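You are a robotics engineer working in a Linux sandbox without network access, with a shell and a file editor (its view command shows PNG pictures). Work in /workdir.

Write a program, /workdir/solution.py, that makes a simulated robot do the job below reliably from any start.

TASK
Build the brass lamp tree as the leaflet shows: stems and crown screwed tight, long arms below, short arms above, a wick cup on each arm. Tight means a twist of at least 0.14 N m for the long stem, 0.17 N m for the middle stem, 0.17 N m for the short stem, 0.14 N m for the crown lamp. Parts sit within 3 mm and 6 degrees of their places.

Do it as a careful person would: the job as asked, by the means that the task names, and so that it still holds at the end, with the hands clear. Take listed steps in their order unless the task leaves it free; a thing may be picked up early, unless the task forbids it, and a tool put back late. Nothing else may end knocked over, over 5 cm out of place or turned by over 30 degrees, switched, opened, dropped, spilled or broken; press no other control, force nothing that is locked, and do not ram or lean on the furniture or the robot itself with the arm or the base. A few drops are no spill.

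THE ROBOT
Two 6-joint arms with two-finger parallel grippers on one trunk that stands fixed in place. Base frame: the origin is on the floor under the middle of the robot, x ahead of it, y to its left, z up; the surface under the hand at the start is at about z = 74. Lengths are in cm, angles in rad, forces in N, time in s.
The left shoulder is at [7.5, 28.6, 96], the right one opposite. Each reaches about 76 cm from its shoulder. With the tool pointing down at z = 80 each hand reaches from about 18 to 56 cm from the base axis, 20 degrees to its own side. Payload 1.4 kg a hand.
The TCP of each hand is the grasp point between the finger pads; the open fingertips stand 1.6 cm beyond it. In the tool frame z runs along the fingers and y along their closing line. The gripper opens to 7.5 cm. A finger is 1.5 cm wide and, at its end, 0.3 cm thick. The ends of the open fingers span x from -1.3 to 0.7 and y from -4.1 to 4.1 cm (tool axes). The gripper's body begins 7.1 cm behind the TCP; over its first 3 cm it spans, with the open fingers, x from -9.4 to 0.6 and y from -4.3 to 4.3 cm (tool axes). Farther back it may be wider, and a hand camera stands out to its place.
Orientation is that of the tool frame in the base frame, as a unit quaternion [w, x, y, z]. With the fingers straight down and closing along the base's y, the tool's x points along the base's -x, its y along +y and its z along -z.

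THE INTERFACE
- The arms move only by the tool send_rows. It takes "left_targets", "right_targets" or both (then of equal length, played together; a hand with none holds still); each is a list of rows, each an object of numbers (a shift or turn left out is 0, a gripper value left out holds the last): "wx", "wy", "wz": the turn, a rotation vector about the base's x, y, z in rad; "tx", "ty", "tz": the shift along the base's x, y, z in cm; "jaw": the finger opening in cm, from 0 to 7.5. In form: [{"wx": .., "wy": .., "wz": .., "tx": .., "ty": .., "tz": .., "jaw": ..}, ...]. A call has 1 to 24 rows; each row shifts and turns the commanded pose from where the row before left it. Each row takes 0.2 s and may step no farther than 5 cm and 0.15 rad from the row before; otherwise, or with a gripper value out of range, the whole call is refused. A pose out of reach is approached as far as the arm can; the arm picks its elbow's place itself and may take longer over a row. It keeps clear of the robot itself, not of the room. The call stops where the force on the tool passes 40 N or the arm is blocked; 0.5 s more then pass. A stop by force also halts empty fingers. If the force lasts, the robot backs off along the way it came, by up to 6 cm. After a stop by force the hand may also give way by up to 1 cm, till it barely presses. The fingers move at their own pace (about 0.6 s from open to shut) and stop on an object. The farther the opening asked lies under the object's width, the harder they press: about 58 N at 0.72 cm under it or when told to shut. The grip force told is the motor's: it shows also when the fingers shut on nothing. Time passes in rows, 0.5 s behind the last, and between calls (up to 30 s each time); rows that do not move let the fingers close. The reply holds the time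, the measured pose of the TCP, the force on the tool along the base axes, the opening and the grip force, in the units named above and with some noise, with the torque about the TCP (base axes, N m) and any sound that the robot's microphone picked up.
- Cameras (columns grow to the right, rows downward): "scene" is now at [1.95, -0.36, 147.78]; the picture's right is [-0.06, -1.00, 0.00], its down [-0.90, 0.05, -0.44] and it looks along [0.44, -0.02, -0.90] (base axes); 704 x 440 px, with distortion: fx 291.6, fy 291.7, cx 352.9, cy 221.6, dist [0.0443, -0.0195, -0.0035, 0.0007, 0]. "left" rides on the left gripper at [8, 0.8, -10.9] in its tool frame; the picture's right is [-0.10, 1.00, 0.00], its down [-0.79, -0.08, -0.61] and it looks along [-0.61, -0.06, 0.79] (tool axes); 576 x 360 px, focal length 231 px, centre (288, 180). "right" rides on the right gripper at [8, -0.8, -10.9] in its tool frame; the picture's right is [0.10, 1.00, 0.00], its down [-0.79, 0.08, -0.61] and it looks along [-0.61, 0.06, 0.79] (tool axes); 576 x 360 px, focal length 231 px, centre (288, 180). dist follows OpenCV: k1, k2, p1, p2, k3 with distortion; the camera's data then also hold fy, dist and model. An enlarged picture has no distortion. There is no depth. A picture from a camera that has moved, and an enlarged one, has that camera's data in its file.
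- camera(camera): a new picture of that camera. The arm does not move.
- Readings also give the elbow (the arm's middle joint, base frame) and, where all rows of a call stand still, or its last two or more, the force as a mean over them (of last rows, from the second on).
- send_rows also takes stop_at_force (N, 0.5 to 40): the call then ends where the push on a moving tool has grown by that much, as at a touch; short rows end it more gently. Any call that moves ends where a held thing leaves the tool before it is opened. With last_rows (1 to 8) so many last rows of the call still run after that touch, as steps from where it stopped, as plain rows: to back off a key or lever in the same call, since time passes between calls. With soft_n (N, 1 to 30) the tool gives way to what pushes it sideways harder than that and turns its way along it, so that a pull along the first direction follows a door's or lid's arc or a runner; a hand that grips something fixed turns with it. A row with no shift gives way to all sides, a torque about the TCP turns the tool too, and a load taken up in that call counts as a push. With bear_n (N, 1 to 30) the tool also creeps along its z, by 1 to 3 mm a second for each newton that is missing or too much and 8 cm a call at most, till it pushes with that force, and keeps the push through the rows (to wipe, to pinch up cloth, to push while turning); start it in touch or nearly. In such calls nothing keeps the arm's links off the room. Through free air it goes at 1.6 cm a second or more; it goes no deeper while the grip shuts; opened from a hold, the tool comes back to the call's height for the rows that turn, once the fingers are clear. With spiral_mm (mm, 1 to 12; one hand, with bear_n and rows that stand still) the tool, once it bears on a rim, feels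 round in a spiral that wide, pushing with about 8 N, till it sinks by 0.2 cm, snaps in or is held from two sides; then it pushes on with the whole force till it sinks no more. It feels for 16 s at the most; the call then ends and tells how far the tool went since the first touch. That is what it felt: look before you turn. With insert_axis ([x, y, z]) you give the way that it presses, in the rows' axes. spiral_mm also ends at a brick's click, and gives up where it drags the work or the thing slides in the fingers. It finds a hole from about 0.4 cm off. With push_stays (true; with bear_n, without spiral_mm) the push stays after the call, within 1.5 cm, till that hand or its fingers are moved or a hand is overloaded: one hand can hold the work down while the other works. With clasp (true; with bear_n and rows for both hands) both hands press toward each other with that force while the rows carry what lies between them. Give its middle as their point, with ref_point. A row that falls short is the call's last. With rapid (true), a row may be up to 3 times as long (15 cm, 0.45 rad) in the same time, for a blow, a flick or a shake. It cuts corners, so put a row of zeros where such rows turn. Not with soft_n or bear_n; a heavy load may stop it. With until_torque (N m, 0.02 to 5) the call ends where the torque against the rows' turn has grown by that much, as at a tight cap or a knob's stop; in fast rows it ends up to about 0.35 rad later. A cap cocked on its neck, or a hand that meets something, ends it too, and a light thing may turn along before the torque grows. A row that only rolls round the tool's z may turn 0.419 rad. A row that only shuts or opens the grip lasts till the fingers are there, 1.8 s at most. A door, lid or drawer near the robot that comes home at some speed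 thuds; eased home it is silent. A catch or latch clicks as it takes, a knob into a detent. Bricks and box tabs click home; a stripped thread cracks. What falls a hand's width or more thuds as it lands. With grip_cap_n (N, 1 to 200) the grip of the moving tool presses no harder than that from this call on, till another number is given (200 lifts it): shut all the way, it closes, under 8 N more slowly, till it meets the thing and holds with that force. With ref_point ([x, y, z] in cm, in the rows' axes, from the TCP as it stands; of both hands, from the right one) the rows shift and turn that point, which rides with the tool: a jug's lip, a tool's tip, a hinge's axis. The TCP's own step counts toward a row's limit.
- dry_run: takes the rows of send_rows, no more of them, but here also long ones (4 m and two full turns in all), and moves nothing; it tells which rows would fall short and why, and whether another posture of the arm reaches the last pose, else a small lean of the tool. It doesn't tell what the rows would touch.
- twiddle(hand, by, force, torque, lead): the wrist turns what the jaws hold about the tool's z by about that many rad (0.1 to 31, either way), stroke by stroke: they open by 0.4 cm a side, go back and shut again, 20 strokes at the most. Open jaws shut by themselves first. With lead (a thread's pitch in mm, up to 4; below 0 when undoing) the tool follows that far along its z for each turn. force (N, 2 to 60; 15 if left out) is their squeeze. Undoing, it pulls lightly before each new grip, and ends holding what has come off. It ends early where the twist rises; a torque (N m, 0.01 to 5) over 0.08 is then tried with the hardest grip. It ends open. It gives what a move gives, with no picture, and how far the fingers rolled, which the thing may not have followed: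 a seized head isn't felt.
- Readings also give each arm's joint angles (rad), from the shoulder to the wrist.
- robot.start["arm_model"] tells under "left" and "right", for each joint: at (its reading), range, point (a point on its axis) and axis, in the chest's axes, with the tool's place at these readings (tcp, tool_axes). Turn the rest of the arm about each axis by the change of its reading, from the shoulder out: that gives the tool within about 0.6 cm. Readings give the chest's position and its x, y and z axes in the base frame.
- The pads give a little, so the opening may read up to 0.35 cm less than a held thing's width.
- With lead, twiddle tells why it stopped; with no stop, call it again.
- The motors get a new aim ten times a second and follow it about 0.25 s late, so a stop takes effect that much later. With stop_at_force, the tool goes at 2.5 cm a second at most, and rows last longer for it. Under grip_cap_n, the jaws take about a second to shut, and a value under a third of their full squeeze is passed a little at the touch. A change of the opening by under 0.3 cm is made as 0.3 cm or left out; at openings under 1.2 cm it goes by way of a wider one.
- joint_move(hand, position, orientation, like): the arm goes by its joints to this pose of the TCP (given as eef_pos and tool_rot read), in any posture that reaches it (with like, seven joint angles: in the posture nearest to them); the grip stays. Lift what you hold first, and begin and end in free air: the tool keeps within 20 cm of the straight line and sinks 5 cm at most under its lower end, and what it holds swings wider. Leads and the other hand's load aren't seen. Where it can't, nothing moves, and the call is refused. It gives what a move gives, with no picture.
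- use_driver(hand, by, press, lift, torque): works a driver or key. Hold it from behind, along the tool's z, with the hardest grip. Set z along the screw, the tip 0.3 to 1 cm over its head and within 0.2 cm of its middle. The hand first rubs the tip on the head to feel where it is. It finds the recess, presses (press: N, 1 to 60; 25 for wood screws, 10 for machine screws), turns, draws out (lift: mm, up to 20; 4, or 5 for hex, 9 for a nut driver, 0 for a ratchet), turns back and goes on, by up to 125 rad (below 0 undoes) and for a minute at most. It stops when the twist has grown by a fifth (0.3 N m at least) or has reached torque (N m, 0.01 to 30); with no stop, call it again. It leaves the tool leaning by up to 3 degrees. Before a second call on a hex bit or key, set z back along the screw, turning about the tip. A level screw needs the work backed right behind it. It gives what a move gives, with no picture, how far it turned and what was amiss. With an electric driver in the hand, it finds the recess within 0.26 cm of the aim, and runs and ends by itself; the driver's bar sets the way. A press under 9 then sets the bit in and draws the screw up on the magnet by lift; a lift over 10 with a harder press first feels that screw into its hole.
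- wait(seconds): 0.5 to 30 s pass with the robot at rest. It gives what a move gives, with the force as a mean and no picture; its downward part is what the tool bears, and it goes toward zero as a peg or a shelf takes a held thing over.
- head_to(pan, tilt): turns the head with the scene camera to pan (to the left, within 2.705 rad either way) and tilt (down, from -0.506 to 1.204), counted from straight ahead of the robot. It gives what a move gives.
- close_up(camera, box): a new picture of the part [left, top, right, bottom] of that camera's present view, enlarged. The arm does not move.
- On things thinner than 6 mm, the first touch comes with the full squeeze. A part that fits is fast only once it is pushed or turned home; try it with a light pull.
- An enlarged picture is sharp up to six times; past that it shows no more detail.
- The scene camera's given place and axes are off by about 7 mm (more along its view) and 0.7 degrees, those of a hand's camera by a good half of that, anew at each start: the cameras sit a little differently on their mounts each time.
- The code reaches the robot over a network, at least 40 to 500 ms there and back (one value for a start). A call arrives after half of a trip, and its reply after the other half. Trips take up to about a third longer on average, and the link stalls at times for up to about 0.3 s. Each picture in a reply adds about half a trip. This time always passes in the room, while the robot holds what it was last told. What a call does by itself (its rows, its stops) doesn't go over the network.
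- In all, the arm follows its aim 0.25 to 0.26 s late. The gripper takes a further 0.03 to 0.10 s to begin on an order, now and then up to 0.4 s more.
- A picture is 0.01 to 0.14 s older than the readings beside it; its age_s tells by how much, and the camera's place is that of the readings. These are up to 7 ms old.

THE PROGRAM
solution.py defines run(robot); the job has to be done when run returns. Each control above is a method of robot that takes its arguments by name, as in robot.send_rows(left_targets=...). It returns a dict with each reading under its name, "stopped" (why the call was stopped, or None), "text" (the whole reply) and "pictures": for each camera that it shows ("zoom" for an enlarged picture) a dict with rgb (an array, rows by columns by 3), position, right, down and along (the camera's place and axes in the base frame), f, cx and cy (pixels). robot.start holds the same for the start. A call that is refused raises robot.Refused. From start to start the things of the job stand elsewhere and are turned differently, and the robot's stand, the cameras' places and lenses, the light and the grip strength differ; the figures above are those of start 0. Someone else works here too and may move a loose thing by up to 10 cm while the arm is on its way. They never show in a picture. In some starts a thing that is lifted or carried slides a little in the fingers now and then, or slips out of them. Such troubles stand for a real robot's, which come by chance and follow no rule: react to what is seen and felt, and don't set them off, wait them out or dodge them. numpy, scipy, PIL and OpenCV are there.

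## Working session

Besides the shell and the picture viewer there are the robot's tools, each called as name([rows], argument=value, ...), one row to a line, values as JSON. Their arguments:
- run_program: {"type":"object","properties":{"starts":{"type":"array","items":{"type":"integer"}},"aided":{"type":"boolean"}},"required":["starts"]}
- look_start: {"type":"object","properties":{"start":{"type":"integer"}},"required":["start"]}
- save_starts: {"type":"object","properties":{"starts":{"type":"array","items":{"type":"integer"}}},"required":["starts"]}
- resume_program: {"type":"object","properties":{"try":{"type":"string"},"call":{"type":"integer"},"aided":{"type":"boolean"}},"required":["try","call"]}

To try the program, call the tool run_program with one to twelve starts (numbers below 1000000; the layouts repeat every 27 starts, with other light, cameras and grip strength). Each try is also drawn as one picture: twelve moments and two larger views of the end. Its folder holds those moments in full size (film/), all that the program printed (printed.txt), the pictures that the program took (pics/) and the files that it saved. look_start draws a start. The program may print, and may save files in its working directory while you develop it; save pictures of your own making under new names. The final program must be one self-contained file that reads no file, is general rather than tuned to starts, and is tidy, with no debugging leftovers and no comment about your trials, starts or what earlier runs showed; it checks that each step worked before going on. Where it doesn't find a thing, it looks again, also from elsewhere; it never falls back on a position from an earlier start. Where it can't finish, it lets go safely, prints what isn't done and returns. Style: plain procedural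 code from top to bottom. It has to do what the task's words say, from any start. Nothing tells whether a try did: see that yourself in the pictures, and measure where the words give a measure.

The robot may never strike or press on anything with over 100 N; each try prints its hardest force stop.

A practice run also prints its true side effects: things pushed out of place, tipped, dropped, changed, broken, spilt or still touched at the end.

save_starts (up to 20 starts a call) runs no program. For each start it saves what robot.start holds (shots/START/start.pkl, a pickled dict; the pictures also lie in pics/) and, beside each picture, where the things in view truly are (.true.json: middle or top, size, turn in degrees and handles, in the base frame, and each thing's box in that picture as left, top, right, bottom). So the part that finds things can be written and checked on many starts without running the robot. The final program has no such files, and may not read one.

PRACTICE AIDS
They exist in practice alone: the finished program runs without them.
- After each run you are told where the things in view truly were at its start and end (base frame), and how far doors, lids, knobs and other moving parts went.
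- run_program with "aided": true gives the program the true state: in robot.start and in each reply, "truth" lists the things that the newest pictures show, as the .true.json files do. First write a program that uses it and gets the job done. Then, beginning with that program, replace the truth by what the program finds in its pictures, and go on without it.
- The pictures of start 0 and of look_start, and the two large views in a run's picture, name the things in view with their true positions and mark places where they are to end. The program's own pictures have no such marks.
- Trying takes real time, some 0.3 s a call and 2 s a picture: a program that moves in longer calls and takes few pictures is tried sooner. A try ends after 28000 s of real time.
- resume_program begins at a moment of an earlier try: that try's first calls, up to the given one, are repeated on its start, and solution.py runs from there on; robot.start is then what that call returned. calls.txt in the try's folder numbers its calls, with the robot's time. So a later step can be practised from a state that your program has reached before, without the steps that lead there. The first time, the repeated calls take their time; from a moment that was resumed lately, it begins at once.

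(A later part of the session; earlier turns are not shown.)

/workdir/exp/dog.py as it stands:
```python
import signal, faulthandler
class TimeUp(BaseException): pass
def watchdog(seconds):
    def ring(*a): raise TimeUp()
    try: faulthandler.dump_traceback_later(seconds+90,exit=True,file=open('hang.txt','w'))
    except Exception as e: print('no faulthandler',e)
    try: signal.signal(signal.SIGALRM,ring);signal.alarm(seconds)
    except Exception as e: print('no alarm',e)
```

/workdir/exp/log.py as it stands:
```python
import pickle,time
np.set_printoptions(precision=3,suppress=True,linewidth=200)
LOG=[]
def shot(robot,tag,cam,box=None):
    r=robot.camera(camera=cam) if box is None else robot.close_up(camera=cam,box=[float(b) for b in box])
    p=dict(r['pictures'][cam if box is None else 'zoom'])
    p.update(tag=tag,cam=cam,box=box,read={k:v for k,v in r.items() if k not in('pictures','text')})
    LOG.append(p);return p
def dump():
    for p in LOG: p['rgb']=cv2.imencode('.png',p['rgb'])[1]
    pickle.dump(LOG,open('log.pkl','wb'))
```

```bash
cd /workdir && ls && wc -l src/*.py exp/*.py tools/*.py && cat build.sh && cat src/10_base.py src/20_solids.py src/30_shapes.py
```

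```text
__pycache__
build.sh
cache
exp
pics
runs
shots
solution.py
src
start0
tools
   101 src/10_base.py
   149 src/20_solids.py
    88 src/30_shapes.py
   110 src/35_arms.py
   237 src/40_fit.py
   257 src/50_find.py
   159 src/60_motion.py
   200 src/65_look.py
   182 src/70_plan.py
   197 src/80_skills.py
    68 exp/dbg.py
     8 exp/dog.py
    22 exp/e1.py
    16 exp/e2.py
    29 exp/e3.py
    63 exp/e4.py
    35 exp/e5.py
    31 exp/e6.py
    17 exp/e7.py
    13 exp/e8.py
   103 exp/kin.py
    11 exp/log.py
    15 tools/cache.py
    19 tools/data.py
    45 tools/det.py
    30 tools/dev.py
    38 tools/dry.py
    11 tools/ed.py
    42 tools/fitshapes.py
    27 tools/fitshapes_head.py
    32 tools/kinerr.py
    55 tools/kinfit.py
     6 tools/layouts.py
    18 tools/mock.py
    25 tools/plot.py
    28 tools/shapefit.py
    11 tools/truths.py
    11 tools/v.py
    58 tools/wire.py
  2567 total
cd /workdir; cat src/[0-9]*.py > solution.py; [ -n "$1" ] && cat exp/dog.py exp/log.py exp/dbg.py "$@" >> solution.py; python -m py_compile solution.py
import os

os.environ.setdefault("OPENBLAS_NUM_THREADS", "1")

import cv2
import numpy as np
from scipy.interpolate import CubicSpline
from scipy.sparse.csgraph import dijkstra
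from scipy.spatial.distance import cdist
from scipy.spatial.transform import Rotation

cv2.setNumThreads(1)

TABLE = 74.0
SIDE = {"left": 1, "right": -1}
OTHER = {"left": "right", "right": "left"}
UP = np.array([0.0, 0.0, 1.0])
RANDOM = np.random.default_rng(0)


# ---------------------------------------------------------------- poses (4 x 4, or stacks of them)

def rot(vector):
    return cv2.Rodrigues(np.array(vector, float))[0]


def rotvec(R):
    return Rotation.from_matrix(R).as_rotvec()


def pose(R=None, at=(0, 0, 0)):
    R, at = np.eye(3) if R is None else R, np.asarray(at, float)
    T = np.zeros(np.broadcast_shapes(R.shape[:-2], at.shape[:-1]) + (4, 4))
    T[..., :3, :3], T[..., :3, 3], T[..., 3, 3] = R, at, 1
    return T


def shift(x, y, z):
    return pose(at=np.stack(np.broadcast_arrays(x, y, z), -1))


def turn(axis, angle):
    """A turn about x, y or z (axis 0, 1 or 2)."""
    i, j = (axis + 1) % 3, (axis + 2) % 3
    T = np.zeros(np.shape(angle) + (4, 4))
    T[..., axis, axis] = T[..., 3, 3] = 1
    T[..., i, i] = T[..., j, j] = np.cos(angle)
    T[..., j, i] = np.sin(angle)
    T[..., i, j] = -T[..., j, i]
    return T


def inverse(T):
    R = np.swapaxes(T[..., :3, :3], -1, -2)
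    return pose(R, -(R @ T[..., :3, 3:])[..., 0])


def apply(T, points):
    if T.ndim == 2:
        return np.asarray(points) @ T[:3, :3].T + T[:3, 3]
    return np.asarray(points) @ np.swapaxes(T[..., :3, :3], -1, -2) + T[..., None, :3, 3]


def moved(T, by):
    T = T.copy()
    T[..., :3, 3] += by
    return T


def nudged(T, step):
    """T shifted by step[:3] and turned about its own origin by step[3:]."""
    return pose(rot(step[3:]) @ T[:3, :3], T[:3, 3] + step[:3])


def difference(T, origin):
    """The step that nudges origin to T."""
    return np.r_[T[:3, 3] - origin[:3, 3], rotvec(T[:3, :3] @ origin[:3, :3].T)]


def norm(v):
    return np.sqrt(np.einsum("...i,...i", v, v))


def unit(v):
    v = np.asarray(v, float)
    return v / (norm(v)[..., None] + 1e-12)


def angle_between(a, b):
    return np.arccos(np.clip(np.sum(unit(a) * unit(b), -1), -1, 1))


def swing(a, b):
    """The least rotation that takes direction a to direction b."""
    return rot(unit(np.cross(a, b)) * angle_between(a, b))


def wrap(angle, period=2 * np.pi):
    return (angle + period / 2) % period - period / 2


# ---------------------------------------------------------------- solids: outlines, edges and distances

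def outline_normals(outline):
    """Side vectors and outward normals of a closed outline."""
    sides = np.roll(outline, -1, 0) - outline
    sense = np.sign(np.sum(outline[:, 0] * sides[:, 1] - outline[:, 1] * sides[:, 0]))
    return sides, unit(sense * np.c_[sides[:, 1], -sides[:, 0]])


def fractions(length, spacing):
    count = max(1, int(round(length / spacing)))
    return (np.arange(count) + 0.5) / count


def edge_rows(points, tangent, normal_a, normal_b):
    return np.hstack(np.broadcast_arrays(points, tangent, normal_a, normal_b))


def lathe(profile, at=(0, 0, 0), spacing=0.14):
    """A turned solid; its profile (radius, height) runs from the axis round to the axis."""
    profile = np.array(profile, float)
    sides, normals = outline_normals(profile)
    edges, flanks = [], []
    for i, (r, z) in enumerate(profile):
        if r > 0:
            a = 2 * np.pi * fractions(2 * np.pi * r, spacing * max(1, r / 2))
            out = np.c_[np.cos(a), np.sin(a), 0 * a]
            faces = [n[0] * out + n[1] * UP for n in (normals[i - 1], normals[i])]
            edges.append(edge_rows(r * out + z * UP + at, np.cross(UP, out), *faces))
        if abs(normals[i, 0]) > 0.05 and r + sides[i, 0] / 2 > 0:
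            flanks += [np.r_[profile[i] + f * sides[i], normals[i]] for f in fractions(norm(sides[i]), spacing)]
    radius = profile[:, 0].max()
    rings = apply(turn(2, np.arange(20) * np.pi / 10), np.insert(profile, 1, 0, 1)).swapaxes(0, 1) + at
    return {"outline": profile, "at": np.array(at, float), "edges": np.vstack(edges), "flanks": np.array(flanks),
            "slices": np.hstack([rings[:-1], rings[1:]])[sides[:-1, 1] > 0],
            "box": np.array([[-radius, -radius, profile[:, 1].min()], [radius, radius, profile[:, 1].max()]]) + at}


def plate(outline, y_from, y_to, spacing=0.14):
    """A flat solid with the outline (x, z) between two values of y."""
    outline = np.array(outline, float)
    corners, sides, normals = (np.insert(a, 1, 0, 1) for a in (outline, *outline_normals(outline)))
    across = np.array([0.0, 1.0, 0.0])
    edges = []
    for i, corner in enumerate(corners):
        along = corner + fractions(norm(sides[i]), spacing)[:, None] * sides[i]
        edges.append(edge_rows(along + y_from * across, unit(sides[i]), normals[i], -across))
        edges.append(edge_rows(along + y_to * across, unit(sides[i]), normals[i], across))
        ys = y_from + (y_to - y_from) * fractions(y_to - y_from, spacing)
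        edges.append(edge_rows(corner + ys[:, None] * across, across, normals[i - 1], normals[i]))
    ys = np.linspace(y_from, y_to, int((y_to - y_from) / 0.2) + 2)
    return {"outline": outline, "edges": np.vstack(edges), "slices": corners + ys[:, None, None] * across,
            "box": np.array([corners.min(0) + y_from * across, corners.max(0) + y_to * across])}


def block(xs, ys, zs, spacing=0.5):
    return plate([(xs[0], zs[0]), (xs[1], zs[0]), (xs[1], zs[1]), (xs[0], zs[1])], *ys, spacing)


def distance_table(solid):
    """Signed distances round a solid's outline, with the table's corner and cell size."""
    if "table" not in solid:
        outline = solid["outline"]
        cell = max(0.02, np.ptp(outline, axis=0).max() / 400)
        corner = outline.min(0) - 0.8
        inside = np.zeros(((np.ptp(outline, axis=0) + 1.6) / cell).astype(int)[::-1], np.uint8)
        for mirror in ((1, 1), (-1, 1)) if "at" in solid else ((1, 1),):
            cv2.fillPoly(inside, [np.round((outline * mirror - corner) / cell * 16).astype(np.int32)], 1, shift=4)
        depth, gap = (cv2.distanceTransform(m, cv2.DIST_L2, 0) for m in (inside, 1 - inside))
        solid["table"] = ((gap - np.maximum(depth - 1, 0)) * np.float32(cell), corner, cell)
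    return solid["table"]


def solid_distance(solid, points):
    table, corner, cell = distance_table(solid)
    x, y, z = points[..., 0], points[..., 1], points[..., 2]
    if "at" in solid:
        x, z = np.sqrt((x - solid["at"][0]) ** 2 + (y - solid["at"][1]) ** 2), z - solid["at"][2]
    u, v = (x - corner[0]) / cell + 0.5, (z - corner[1]) / cell + 0.5
    column, line = np.clip(u, 0, table.shape[1] - 1), np.clip(v, 0, table.shape[0] - 1)
    d = table[line.astype(int), column.astype(int)] + 0.9 * cell * np.sqrt((u - column) ** 2 + (v - line) ** 2)
    if "at" in solid:
        return d
    beside = np.maximum(solid["box"][0, 1] - y, y - solid["box"][1, 1])
    return np.where((d > 0) & (beside > 0), np.sqrt(d * d + beside * beside), np.maximum(d, beside))


def make_shape(solids, marks=()):
    """A rigid thing of several solids; marks are further edges on its faces."""
    boxes = np.array([s["box"] for s in solids])
    box = np.array([boxes[:, 0].min(0), boxes[:, 1].max(0)])
    return {"solids": solids, "edges": np.vstack([s["edges"] for s in solids] + list(marks)),
            "box": box, "middle": box.mean(0), "radius": norm(box[1] - box[0]) / 2}


def shape_distance(shape, points):
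    if "balls" in shape:
        return (cdist(points, shape["balls"][:, :3]) - shape["balls"][:, 3]).min(1)
    return np.min([solid_distance(s, points) for s in shape["solids"]], 0)


def skin(shape):
    """Points spread over a shape's edges, a quarter of a centimetre apart."""
    if "skin" not in shape:
        points = shape["edges"][:, :3]
        shape["skin"] = points[np.unique(np.round(points / 0.25), axis=0, return_index=True)[1]]
    return shape["skin"]


def contour(shape, eye):
    """Points on the edges that face the eye, their tangents, and outward normals (zero on creases)."""
    points, tangents, a, b = np.split(shape["edges"], 4, 1)
    sight = unit(eye - points)
    face_a, face_b = np.sum(a * sight, 1), np.sum(b * sight, 1)
    rim = face_a * face_b <= 0
    keep = rim | (np.sum(a * b, 1) < 0.7) & (np.minimum(face_a, face_b) > 0.08)
    found = [(points[keep], tangents[keep], ((a + b) * rim[:, None])[keep])]
    for solid in shape["solids"]:
        if "at" in solid:
            e = eye - solid["at"]
            r, z, nr, nz = solid["flanks"].T
            cosine = (r - nz * (e[2] - z) / nr) / (norm(e[:2]) + 1e-9)
            r, z, nr, nz, cosine = (c[abs(cosine) < 1, None] for c in (r, z, nr, nz, cosine))
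            for sense in (1, -1):
                angle = np.arctan2(e[1], e[0]) + sense * np.arccos(cosine)
                out = np.hstack([np.cos(angle), np.sin(angle), 0 * angle])
                found.append((r * out + z * UP + solid["at"], nr * UP - nz * out, nr * out + nz * UP))
    return [np.vstack(column) for column in zip(*found)]


def hidden_by(shape, points, eye, margin):
    """Which points the shape, grown by margin, hides from the eye (all in its own frame)."""
    hidden = np.zeros(len(points), bool)
    sight = eye - points + 1e-9
    if "balls" in shape:
        balls = shape["balls"][norm(shape["balls"][:, :3] - eye) > shape["balls"][:, 3] + 4]
        along = unit(sight) @ (eye - balls[:, :3]).T
        grazed = norm(eye - balls[:, :3]) ** 2 - along ** 2 < (balls[:, 3] * 1.1 + margin + 0.05) ** 2
        return np.any(grazed & (along > 0) & (along < norm(sight)[:, None] + 0.1), 1)
    for solid in shape["solids"]:
        a, b = (solid["box"][0] - margin - points) / sight, (solid["box"][1] + margin - points) / sight
        enter, leave = np.maximum(np.minimum(a, b).max(1), 0), np.minimum(np.maximum(a, b).min(1), 1)
        i = np.flatnonzero((enter < leave) & ~hidden)
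        if len(i):
            steps = enter[i, None] + (leave - enter)[i, None] * np.linspace(0.02, 0.98, 20) ** 1.3
            hidden[i] = solid_distance(solid, points[i, None] + steps[..., None] * sight[i, None]).min(1) < margin
    return hidden


# ---------------------------------------------------------------- the kit, in cm

def turned(*profile):
    return make_shape([lathe([(0, profile[0][1]), *profile, (0, profile[-1][1])])])


def slot_marks(T, length=0.49, width=0.275):
    """The edges of a slot's mouth round the origin of T, in a face that looks along its z."""
    corners = apply(T, [(-length, -width, 0), (length, -width, 0), (length, width, 0), (-length, width, 0)])
    return [edge_rows(corner + fractions(norm(side), 0.1)[:, None] * side, unit(side), T[:3, 2],
                      np.cross(T[:3, 2], unit(side))) for corner, side in zip(corners, np.roll(corners, -1, 0) - corners)]


def hub_shape(radius, slots, bore=0.425):
    """A disc with a bore and with slots that run right through it."""
    mouths = [turn(2, 2 * np.pi * k / slots) @ shift(SLOT_RADIUS, 0, 0) @ face
              for k in range(slots) for face in (shift(0, 0, HUB_HEIGHT), turn(0, np.pi))]
    return make_shape([lathe([(bore, 0), (radius, 0), (radius, HUB_HEIGHT), (bore, HUB_HEIGHT)])],
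                      [mark for mouth in mouths for mark in slot_marks(mouth)])


def arm_shape(reach, under, over, half=0.25, tab=0.46, deep=1.72, disc=0.85, pin=0.295, top=1.85):
    """A flat S with a tab that points down under the origin, and a pin that points up at x = reach."""
    def curve(points):
        run = np.r_[0, np.cumsum(norm(np.diff(points, axis=0)))]
        return CubicSpline(run, points)(np.linspace(0, run[-1], int(reach * 4)))

    root = [(-tab, 0.9), (-tab, 0.17 - deep), (0.12 - tab, -deep), (tab - 0.12, -deep), (tab, 0.17 - deep), (tab, 0),
            (under[0][0], 0)]
    holder = [(0, disc - 0.45), (0.42, disc - 0.45), (0.75, disc - 0.22), (0.75, disc), (pin, disc), (pin, top - 0.1),
              (pin - 0.1, top), (0, top)]
    return make_shape([plate([*root, *curve(under), *curve(over)], -half, half), lathe(holder, (reach, 0, 0), 0.1)])


def rack_shape(pitch=4.2):
    marks = [m for k in range(-3, 4) for m in slot_marks(shift(4.5 - RAIL / 2, k * pitch, 3.2), 0.5, 0.3)]
    return make_shape([plate([(-4.5, 0), (4.5, 0), (4.5, 3.2), (4.5 - RAIL, 3.2), (4.5 - RAIL, BOARD), (-4.5, BOARD)],
                             -14, 14, 0.3)], marks)


def peg_board_shape(pitch=5.5, peg=0.32):
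    pegs = [lathe([(0, BOARD), (peg, BOARD), (peg, 2), (0, 2)], (0, k * pitch, 0)) for k in (-1, 0, 1)]
    return make_shape([block((-3, 3), (-8.5, 8.5), (0, BOARD), 0.3), *pegs])


KIT = {"foot": 1, "long stem": 1, "middle stem": 1, "short stem": 1, "four-slot hub": 1, "three-slot hub": 1,
       "long arm": 4, "short arm": 3, "crown": 1, "cup": 7}
WEIGHTS = {"foot": 7, "long stem": 1.2, "middle stem": 0.9, "short stem": 0.6, "four-slot hub": 1.8, "three-slot hub": 1.5,
           "long arm": 0.4, "short arm": 0.3, "crown": 0.8, "cup": 0.3}
SLOTS = {"four-slot hub": 4, "three-slot hub": 3}
SLOT_RADIUS, HUB_HEIGHT = 1.7, 1.8
RAIL, BOARD = 1.75, 0.8
RAIL_SHAPE = make_shape([block((4.5 - RAIL, 4.5), (-14, 14), (0, 3.2))])
SHAPES = {
    "foot": turned((5.8, 0), (6, 0.22), (6, 0.8), (5.55, 1.2), (4.3, 1.7), (2.0, 2.7), (1.29, 3.27), (1.29, 3.8),
                   (0.37, 3.8), (0.37, 4.63), (0.28, 4.77)),
    "long stem": turned((1.04, 0), (1.04, 0.33), (0.87, 0.67), (0.88, 1.7), (1.38, 2.56), (1.39, 3.3), (1.35, 3.88),
                        (0.78, 5.5), (1.08, 5.93), (1.08, 6.4), (0.38, 6.4), (0.38, 9.03), (0.29, 9.17)),
    "middle stem": turned((1.04, 0), (1.04, 0.33), (0.87, 0.67), (0.87, 1.65), (1.16, 2.35), (1.18, 2.84), (1.16, 3.33),
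                          (0.78, 4.5), (1.08, 4.93), (1.08, 5.4), (0.38, 5.4), (0.38, 8.03), (0.29, 8.17)),
    "short stem": turned((1.04, 0), (1.04, 0.33), (0.87, 0.67), (0.87, 1.37), (0.97, 2.3), (0.78, 2.7), (1.08, 3.13),
                         (1.08, 3.6), (0.38, 3.6), (0.38, 4.43), (0.29, 4.57)),
    "four-slot hub": hub_shape(2.7, 4),
    "three-slot hub": hub_shape(2.5, 3),
    "long arm": arm_shape(7.4, [(0.73, 0.48), (1.27, 0.72), (1.92, 0.78), (2.8, 0.41), (3.87, -0.37), (4.8, -0.95),
                                (5.64, -1.17), (6.54, -0.99), (7.33, -0.44), (7.85, 0.13)],
                          [(6.98, 0.46), (6.43, -0.06), (5.59, -0.29), (4.53, 0.21), (3.42, 1.04), (2.5, 1.52),
                           (1.75, 1.66), (0.79, 1.47), (-0.09, 0.93)]),
    "short arm": arm_shape(4.6, [(0.72, 0.56), (0.94, 0.75), (1.21, 0.86), (1.61, 0.68), (2.23, 0.1), (2.95, -0.56),
                                 (3.7, -0.79), (4.36, -0.59), (5.03, 0.13)],
                           [(4.26, 0.47), (3.99, 0.18), (3.7, 0.05), (3.2, 0.32), (2.53, 1.0), (1.81, 1.56),
                            (1.15, 1.7), (0.45, 1.44), (-0.09, 0.91)]),
    "crown": turned((1.05, 0), (1.05, 0.47), (0.89, 1.25), (2.14, 1.64), (2.8, 2.8), (2.61, 2.8), (2.3, 2.25),
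                    (1.85, 1.95), (0.45, 1.84), (0.45, 3.3), (0.77, 3.82), (0.29, 4.41), (0.39, 4.71), (0.03, 5.55)),
    "cup": turned((1.02, 0), (1.02, 0.23), (0.69, 0.56), (0.69, 1.15), (1.4, 1.41), (1.95, 2.59), (1.8, 2.59),
                  (1.39, 1.8), (0.5, 1.8), (0.5, 2.1), (0.13, 2.51), (0.07, 2.98)),
    "rack": rack_shape(),
    "peg board": peg_board_shape(),
}

# The ways each kind may lie on a table, as degrees about its own x and then its own y.
RESTS = {"foot": [(0, 0)], "long stem": [(0, 96), (0, 0)], "middle stem": [(0, 92), (0, 0)],
         "short stem": [(0, 88), (0, 0)], "four-slot hub": [(0, 0), (0, 90)], "three-slot hub": [(0, 0), (0, 90)],
         "long arm": [(0, 6), (90, -4), (-90, -4), (180, -2)], "short arm": [(0, 15), (90, -6), (-90, -6), (180, -2)],
         "crown": [(0, 0), (0, 57), (0, 135)], "cup": [(0, 0), (0, 68), (0, 174)], "rack": [(0, 0)],
         "peg board": [(0, 0)]}
```

```bash
cd /workdir && cat src/35_arms.py src/60_motion.py
```

```text
# ---------------------------------------------------------------- the robot's arms
# Joints: base turn, shoulder, elbow, wrist pitch, wrist yaw, roll.

LOWEST = np.array([-2.5, -1.536, 0.30, -1.536, -1.536, -2.059])
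HIGHEST = np.array([2.5, 2.06, 3.054, 1.536, 1.536, 2.059])
UPPER_ARM, FOREARM, FOREARM_BEND, WRIST = 26.4, 25.224, 0.2402, 7.4
WRIST_TO_TCP = np.array([4.4, 0, 16.63])
JOINT_AXES = np.array([(0, 0, 1), (0, 1, 0), (0, 1, 0), (0, 1, 0), (-1, 0, 0), (0, 0, 1)], float)
SHOULDERS = {side: shift(6, 30 * sign, 96) for side, sign in SIDE.items()}
WIDE_OPEN = 7.5


def links(base, q):
    """The frames of the six joints and of the tool."""
    q = np.asarray(q, float)
    frames = [base @ turn(2, q[..., 0])]
    for step in (shift(2, 0, 0) @ turn(1, q[..., 1]), shift(0, 0, UPPER_ARM) @ turn(1, q[..., 2] - FOREARM_BEND),
                 shift(0, 0, FOREARM) @ turn(1, q[..., 3] + FOREARM_BEND), shift(0, 0, WRIST) @ turn(0, -q[..., 4]),
                 turn(2, q[..., 5]), shift(*WRIST_TO_TCP)):
        frames.append(frames[-1] @ step)
    return frames


def forward(base, q):
    return links(base, q)[-1]


def joints_for(base, T):
    """Joint angles for a tool pose; out of reach, the elbow's angle falls below its range."""
    T = inverse(base) @ T
    wrist = T[..., :3, 3] - T[..., :3, :3] @ WRIST_TO_TCP
    azimuth = np.arctan2(wrist[..., 1], wrist[..., 0])
    R = turn(2, -azimuth) @ T
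    pitch = np.arctan2(R[..., 0, 2], R[..., 2, 2]) % (2 * np.pi)
    out, up = norm(wrist[..., :2]) - 2 - WRIST * np.sin(pitch), wrist[..., 2] - WRIST * np.cos(pitch)
    cosine = (out ** 2 + up ** 2 - UPPER_ARM ** 2 - FOREARM ** 2) / (2 * UPPER_ARM * FOREARM)
    bend = np.arccos(np.clip(cosine, -1, 1)) - np.maximum(cosine - 1, 0)
    shoulder = np.arctan2(out, up) - np.arctan2(FOREARM * np.sin(bend), UPPER_ARM + FOREARM * np.cos(bend))
    return np.stack([azimuth, shoulder, bend + FOREARM_BEND, pitch - shoulder - bend - FOREARM_BEND,
                     np.arcsin(np.clip(R[..., 1, 2], -1, 1)), np.arctan2(R[..., 1, 0], R[..., 1, 1])], -1)


def jacobian(base, q):
    frames = links(base, q)
    axes = [frame[..., :3, :3] @ axis for frame, axis in zip(frames, JOINT_AXES)]
    return np.stack([np.concatenate([np.cross(axis, (frames[-1] - frame)[..., :3, 3]), axis], -1)
                     for frame, axis in zip(frames, axes)], -1)


def finger_balls():
    """Balls (x, y, z, radius) that fill a shut finger on the tool's +y side."""
    balls = []
    for z in (1.45, 1.1, 0.7, 0.25, -0.3, -0.95, -1.7, -2.6, -3.7, -5.0, -6.4):
        radius = np.interp(z, (-5, -2.9, -1.35, 1.5), (1.05, 0.62, 0.34, 0.15))
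        back = np.interp(z, (-5, -4, -3, 0.12, 1.55), (-9.4, -6.3, -4.6, -1.85, -0.65))
        xs = np.linspace(back + radius, 0.68 - radius, int((0.68 - back) / (2 * radius + 0.08)) + 1)
        balls += [(x, radius, z, radius) for x in xs]
    return np.array(balls)


FINGER_BALLS = finger_balls()
PALM_BALLS = np.array([(x, y, -8.3, 1.4) for x in np.linspace(-8.2, -0.7, 5) for y in np.linspace(-3.1, 3.1, 4)]
                      + [(-4.4, 0, z, 3.1) for z in (-10.5, -13)] + [(-4.4, 0, -16.6, 3.8)]
                      + [(x, 0, -11.8, 1.1) for x in np.arange(-0.5, 7, 1.4)] + [(8.2, 0, -11.7, 2.5)])
LINK_BALLS = {1: np.array([(0, 0, z, 4.8) for z in np.arange(2, 28, 4.0)]),
              2: np.array([(-5.8 * (1 - z / FOREARM), 0, z, 4.3) for z in np.arange(1, 26, 3.0)]),
              3: np.array([(0, 0, 3.7, 3.9), (-3.8, 0, 3.5, 3.4), (-4, 0, WRIST, 3.5), (-7, 0, WRIST, 3.5)])}
FINGER_EDGE = np.array([(-4.5, 0.16, -2.99), (-1.79, 0, 0.12), (-0.66, 0.01, 1.46), (-0.49, 0.01, 1.57),
                        (0.48, 0.01, 1.55), (0.59, 0.24, 1.48), (0.69, 0.67, -1.35), (0.76, 1.24, -2.93),
                        (0.78, 2.1, -5.04)])


def gripper_balls(jaw):
    finger = FINGER_BALLS + np.asarray(jaw)[..., None, None] * [0, 0.5, 0, 0]
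    palm = np.broadcast_to(PALM_BALLS, np.shape(jaw) + PALM_BALLS.shape)
    return np.concatenate([finger, finger * [1, -1, 1, 1], palm], -2)


def carry_balls(T, balls):
    centres = apply(T, balls[..., :3])
    return np.concatenate([centres, np.broadcast_to(balls[..., 3:], centres.shape[:-1] + (1,))], -1)


def arm_balls(base, q):
    frames = links(base, q)
    return np.concatenate([carry_balls(frames[k], balls) for k, balls in LINK_BALLS.items()], -2)


def ball_shape(balls):
    centre = balls[:, :3].mean(0)
    return {"solids": [], "balls": balls, "middle": centre, "radius": np.max(norm(balls[:, :3] - centre) + balls[:, 3]),
            "box": np.array([(balls[:, :3] - balls[:, 3:]).min(0), (balls[:, :3] + balls[:, 3:]).max(0)])}


def finger_outlines():
    """The edges of the open fingers that stand out against the room in their own camera."""
    rows = []
    for mirror in ((1, 1, 1), (1, -1, 1)):
        line = (FINGER_EDGE + [0, WIDE_OPEN / 2, 0]) * mirror
        rows += [edge_rows(a + fractions(norm(b - a), 0.15)[:, None] * (b - a), unit(b - a), UP, -UP)
                 for a, b in zip(line, line[1:])]
    return {"solids": [], "edges": np.vstack(rows), "middle": np.zeros(3), "radius": 8}


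def camera_mount(side):
    along, right = unit([-0.609, -0.0595 * SIDE[side], 0.791]), unit([-0.0972 * SIDE[side], 0.9953, 0])
    down = unit(np.cross(along, right))
    return pose(np.c_[np.cross(down, along), down, along], (8.0, 0.78 * SIDE[side], -10.93))


# ---------------------------------------------------------------- moving the arms
# An arm's errors are the offsets of its joints' readings, the shift and turn of its shoulder, and how much
# each joint sags. Besides, friction leaves each joint short of its aim by bias + way * friction, which is
# added to the aims and learnt anew from every move.

USUAL_ERRORS = np.r_[0, 0, 0, 0, 0, -0.01, 0, 0, -0.1, 0, -0.013, 0, 0, 2.2e-4, 0.4e-4, 5.4e-4, 8e-4, 0]
ERROR_SPREADS = np.r_[0.007, 0.004, 0.005, 0.04, 0.03, 0.04, 1.4, 1, 0.3, 0.004, 0.005, 0.015, np.full(6, 1e-4)]
FRICTION = np.array([0.006, 0.027, 0.021, 0.017, 0.015, 0.013])
STIFFNESS = np.array([8000, 8000, 8000, 1000, 1000, 1000])
JOINT_SCATTER = np.array([0.002, 0.0025, 0.003, 0.002, 0.0015, 0.002])
PARKED = {side: np.array([1.5 * sign, 0, 1.55, 1.3, 0, 0]) for side, sign in SIDE.items()}


def read_joints(reply, side):
    """Joint angles, made finer with the tool pose that is read beside them."""
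    j, s = reply[side + "_joint angles"], SIDE[side]
    q = np.array([-s * j[0], j[1], j[3], j[4], s * (j[5] - np.pi / 2), -s * j[6]])
    T = pose(Rotation.from_quat(np.roll(reply[side + "_tool_rot"], -1)).as_matrix(), reply[side + "_eef_pos"])
    weights = np.repeat([0.06, 0.6], 3)
    J = jacobian(SHOULDERS[side], q) * weights[:, None]
    return q + np.linalg.solve(J.T @ J + np.eye(6), J.T @ (weights * difference(T, forward(SHOULDERS[side], q))))


def jacobian_at(base, q, point):
    """How the joints move and turn a point of the tool."""
    J = jacobian(base, q)
    J[:3] += np.cross(J[3:].T, forward(base, q)[:3, :3] @ point).T
    return J


def sag_levers(q):
    return -jacobian_at(np.eye(4), q, (-4, 0, -9))[2]


def make_hand(robot, side):
    """A hand is the frame of its tool, with all that is known of its arm."""
    hand = {"robot": robot, "side": side, "parent": None, "held": None, "errors": USUAL_ERRORS.copy(),
            "bias": np.zeros(6), "friction": FRICTION.copy(), "reply": robot.start,
            "aim": forward(SHOULDERS[side], read_joints(robot.start, side))}
    hand["camera"] = {"T": camera_mount(side), "parent": hand, "name": side, "lens": robot.start["pictures"][side]}
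    reset_base(hand)
    return hand


def reset_base(hand):
    """Drops the correction that pictures gave for the place where the hand was."""
    hand["base"] = nudged(SHOULDERS[hand["side"]], hand["errors"][6:12])
    take_readings(hand, hand["reply"])


def take_readings(hand, reply):
    read = read_joints(reply, hand["side"])
    offset = hand["errors"][:6] + hand["errors"][12:] * sag_levers(read)
    hand.update(q=read + offset, offset=offset, jaw=reply[hand["side"] + "_gripper_width"], reply=reply)
    hand["T"] = forward(hand["base"], hand["q"])
    arm = carry_balls(inverse(hand["T"]), arm_balls(hand["base"], hand["q"]))
    hand["shape"] = ball_shape(np.vstack([gripper_balls(hand["jaw"]), arm]))


def learn_errors(hand, sightings):
    """Fits the arm's errors to sightings: joint readings, the tool's true pose and its covariance."""
    for _ in range(5):
        errors = hand["errors"]
        base = nudged(SHOULDERS[hand["side"]], errors[6:12])
        hessian = np.diag(ERROR_SPREADS ** -2)
        gradient = hessian @ (USUAL_ERRORS - errors)
        for read, T, covariance in sightings:
            q = read + errors[:6] + errors[12:] * sag_levers(read)
            J, by_base = jacobian(base, q), np.eye(6)
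            by_base[:3, 3:] = np.cross(np.eye(3), T[:3, 3] - base[:3, 3]).T
            A = np.hstack([J, by_base, J * sag_levers(read)])
            miss = difference(T, forward(base, q))
            weight = np.linalg.inv(2 * covariance + np.diag(np.repeat([0.07, 0.003], 3) ** 2))
            weight /= np.sqrt(1 + miss @ weight @ miss / 12)
            hessian, gradient = hessian + A.T @ weight @ A, gradient + A.T @ weight @ miss
        hand["errors"] = errors + np.linalg.solve(hessian, gradient)
    reset_base(hand)


def joint_room(hand, q):
    """How far the nearest joint is from the end of its range."""
    return np.minimum(q - hand["offset"] - LOWEST, HIGHEST + hand["offset"] - q).min(-1)


def send(hand, aims, jaw=None, **options):
    """Sends the tool's aim through these poses. Tells why it was stopped, if it was."""
    for first in range(0, len(aims), 24):
        rows = []
        for aim in aims[first:first + 24]:
            rows.append(dict(zip(("tx", "ty", "tz", "wx", "wy", "wz"), difference(aim, hand["aim"]).tolist())))
            hand["aim"] = aim
        if jaw is not None:
            rows[0]["jaw"] = float(jaw)
        take_readings(hand, hand["robot"].send_rows(**{hand["side"] + "_targets": rows}, **options))
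        if hand["reply"]["stopped"]:
            hand["aim"] = forward(SHOULDERS[hand["side"]], hand["q"] - hand["offset"])
            return hand["reply"]["stopped"]
    return None


def send_joints(hand, corners, jaw=None, pace=1.0, **options):
    """Sends the joints' aims along straight lines through these corners, in rows of even length."""
    base, aims = SHOULDERS[hand["side"]], []
    corners = np.clip([joints_for(base, hand["aim"]), *(corners - hand["offset"])], LOWEST - [0, 0, 0.05, 0, 0, 0], HIGHEST)
    for a, b in zip(corners, corners[1:]):
        J = jacobian(base, np.linspace(a, b, 9))
        count = int(max(norm(J[:, :3] @ (b - a)).max() / 4.6, norm(J[:, 3:] @ (b - a)).max() / 0.14) / pace) + 1
        aims += list(forward(base, np.linspace(a, b, count + 1)[1:]))
    return send(hand, aims, jaw, **options)


def follow(hand, path, jaw=None, pace=1.0, free=True, carrying=True, **options):
    """Moves the joints through a path, making up for their friction; free says that the tool touches nothing."""
    corners, here, way = [], hand["q"], np.full(6, np.nan)
    for q in path:
        before, way = way, np.sign(q - here) * (abs(q - here) > 0.0005)
        weight = WEIGHTS[hand["held"]["kind"]] * carrying if hand["held"] else 0
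        lag = hand["bias"] + way * hand["friction"] + weight * jacobian(hand["base"], q)[2] / STIFFNESS
        if np.any(way != before):
            corners.append(here + lag)
        corners.append(q + lag)
        swept, here = abs(q - here), q
    stopped = send_joints(hand, corners, jaw, pace, **options)
    if free and not stopped:
        surprise = np.clip(here - hand["q"], -0.03, 0.03) * abs(way) * np.where(swept > 0.015, 1, 0.7)
        friction = np.clip(hand["friction"] + 0.35 * surprise * way, 0.5 * FRICTION, 1.8 * FRICTION)
        hand["bias"] = np.clip(hand["bias"] + surprise - way * (friction - hand["friction"]), -0.06, 0.06)
        hand["friction"] = friction
    return stopped


def straight(hand, goal):
    """A path of the joints that takes the tool straight to a pose."""
    step = difference(goal, hand["T"])
    count = int(max(norm(step[:3]) / 2, norm(step[3:]) / 0.13)) + 1
    return [joints_for(hand["base"], nudged(hand["T"], step * (k + 1) / count)) for k in range(count)]


def relax(hand, jaw=None, **options):
    """Aims the joints at where they stand, so that the arm neither presses nor springs."""
    return send_joints(hand, [hand["q"] + hand["bias"]], jaw, **options)


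def home_in(hand, goal, point=(0, 0, 0), within=(0.08, 0.08, 0.12), turned_within=0.012):
    """Brings the tool to a pose, most exactly at that point of it, by the joints that do it best."""
    weights = 1 / np.r_[within, np.full(3, turned_within)]
    choices = (np.arange(1, 64)[:, None] >> np.arange(6)) % 2
    for _ in range(7):
        miss = weights * difference(goal @ shift(*point), hand["T"] @ shift(*point))
        if norm(miss[:3]) < 1 and norm(miss[3:]) < 2:
            return True
        J = weights[:, None] * jacobian_at(hand["base"], hand["q"], point)
        steps = np.linalg.pinv(J * choices[:, None], 1e-3) @ miss
        cost = norm(steps @ J.T - miss) ** 2 + choices @ (0.3 * (norm(J.T) * JOINT_SCATTER) ** 2 + 0.02)
        if follow(hand, [hand["q"] + np.clip(steps[np.argmin(cost)], -0.2, 0.2)]):
            break
    return False
```

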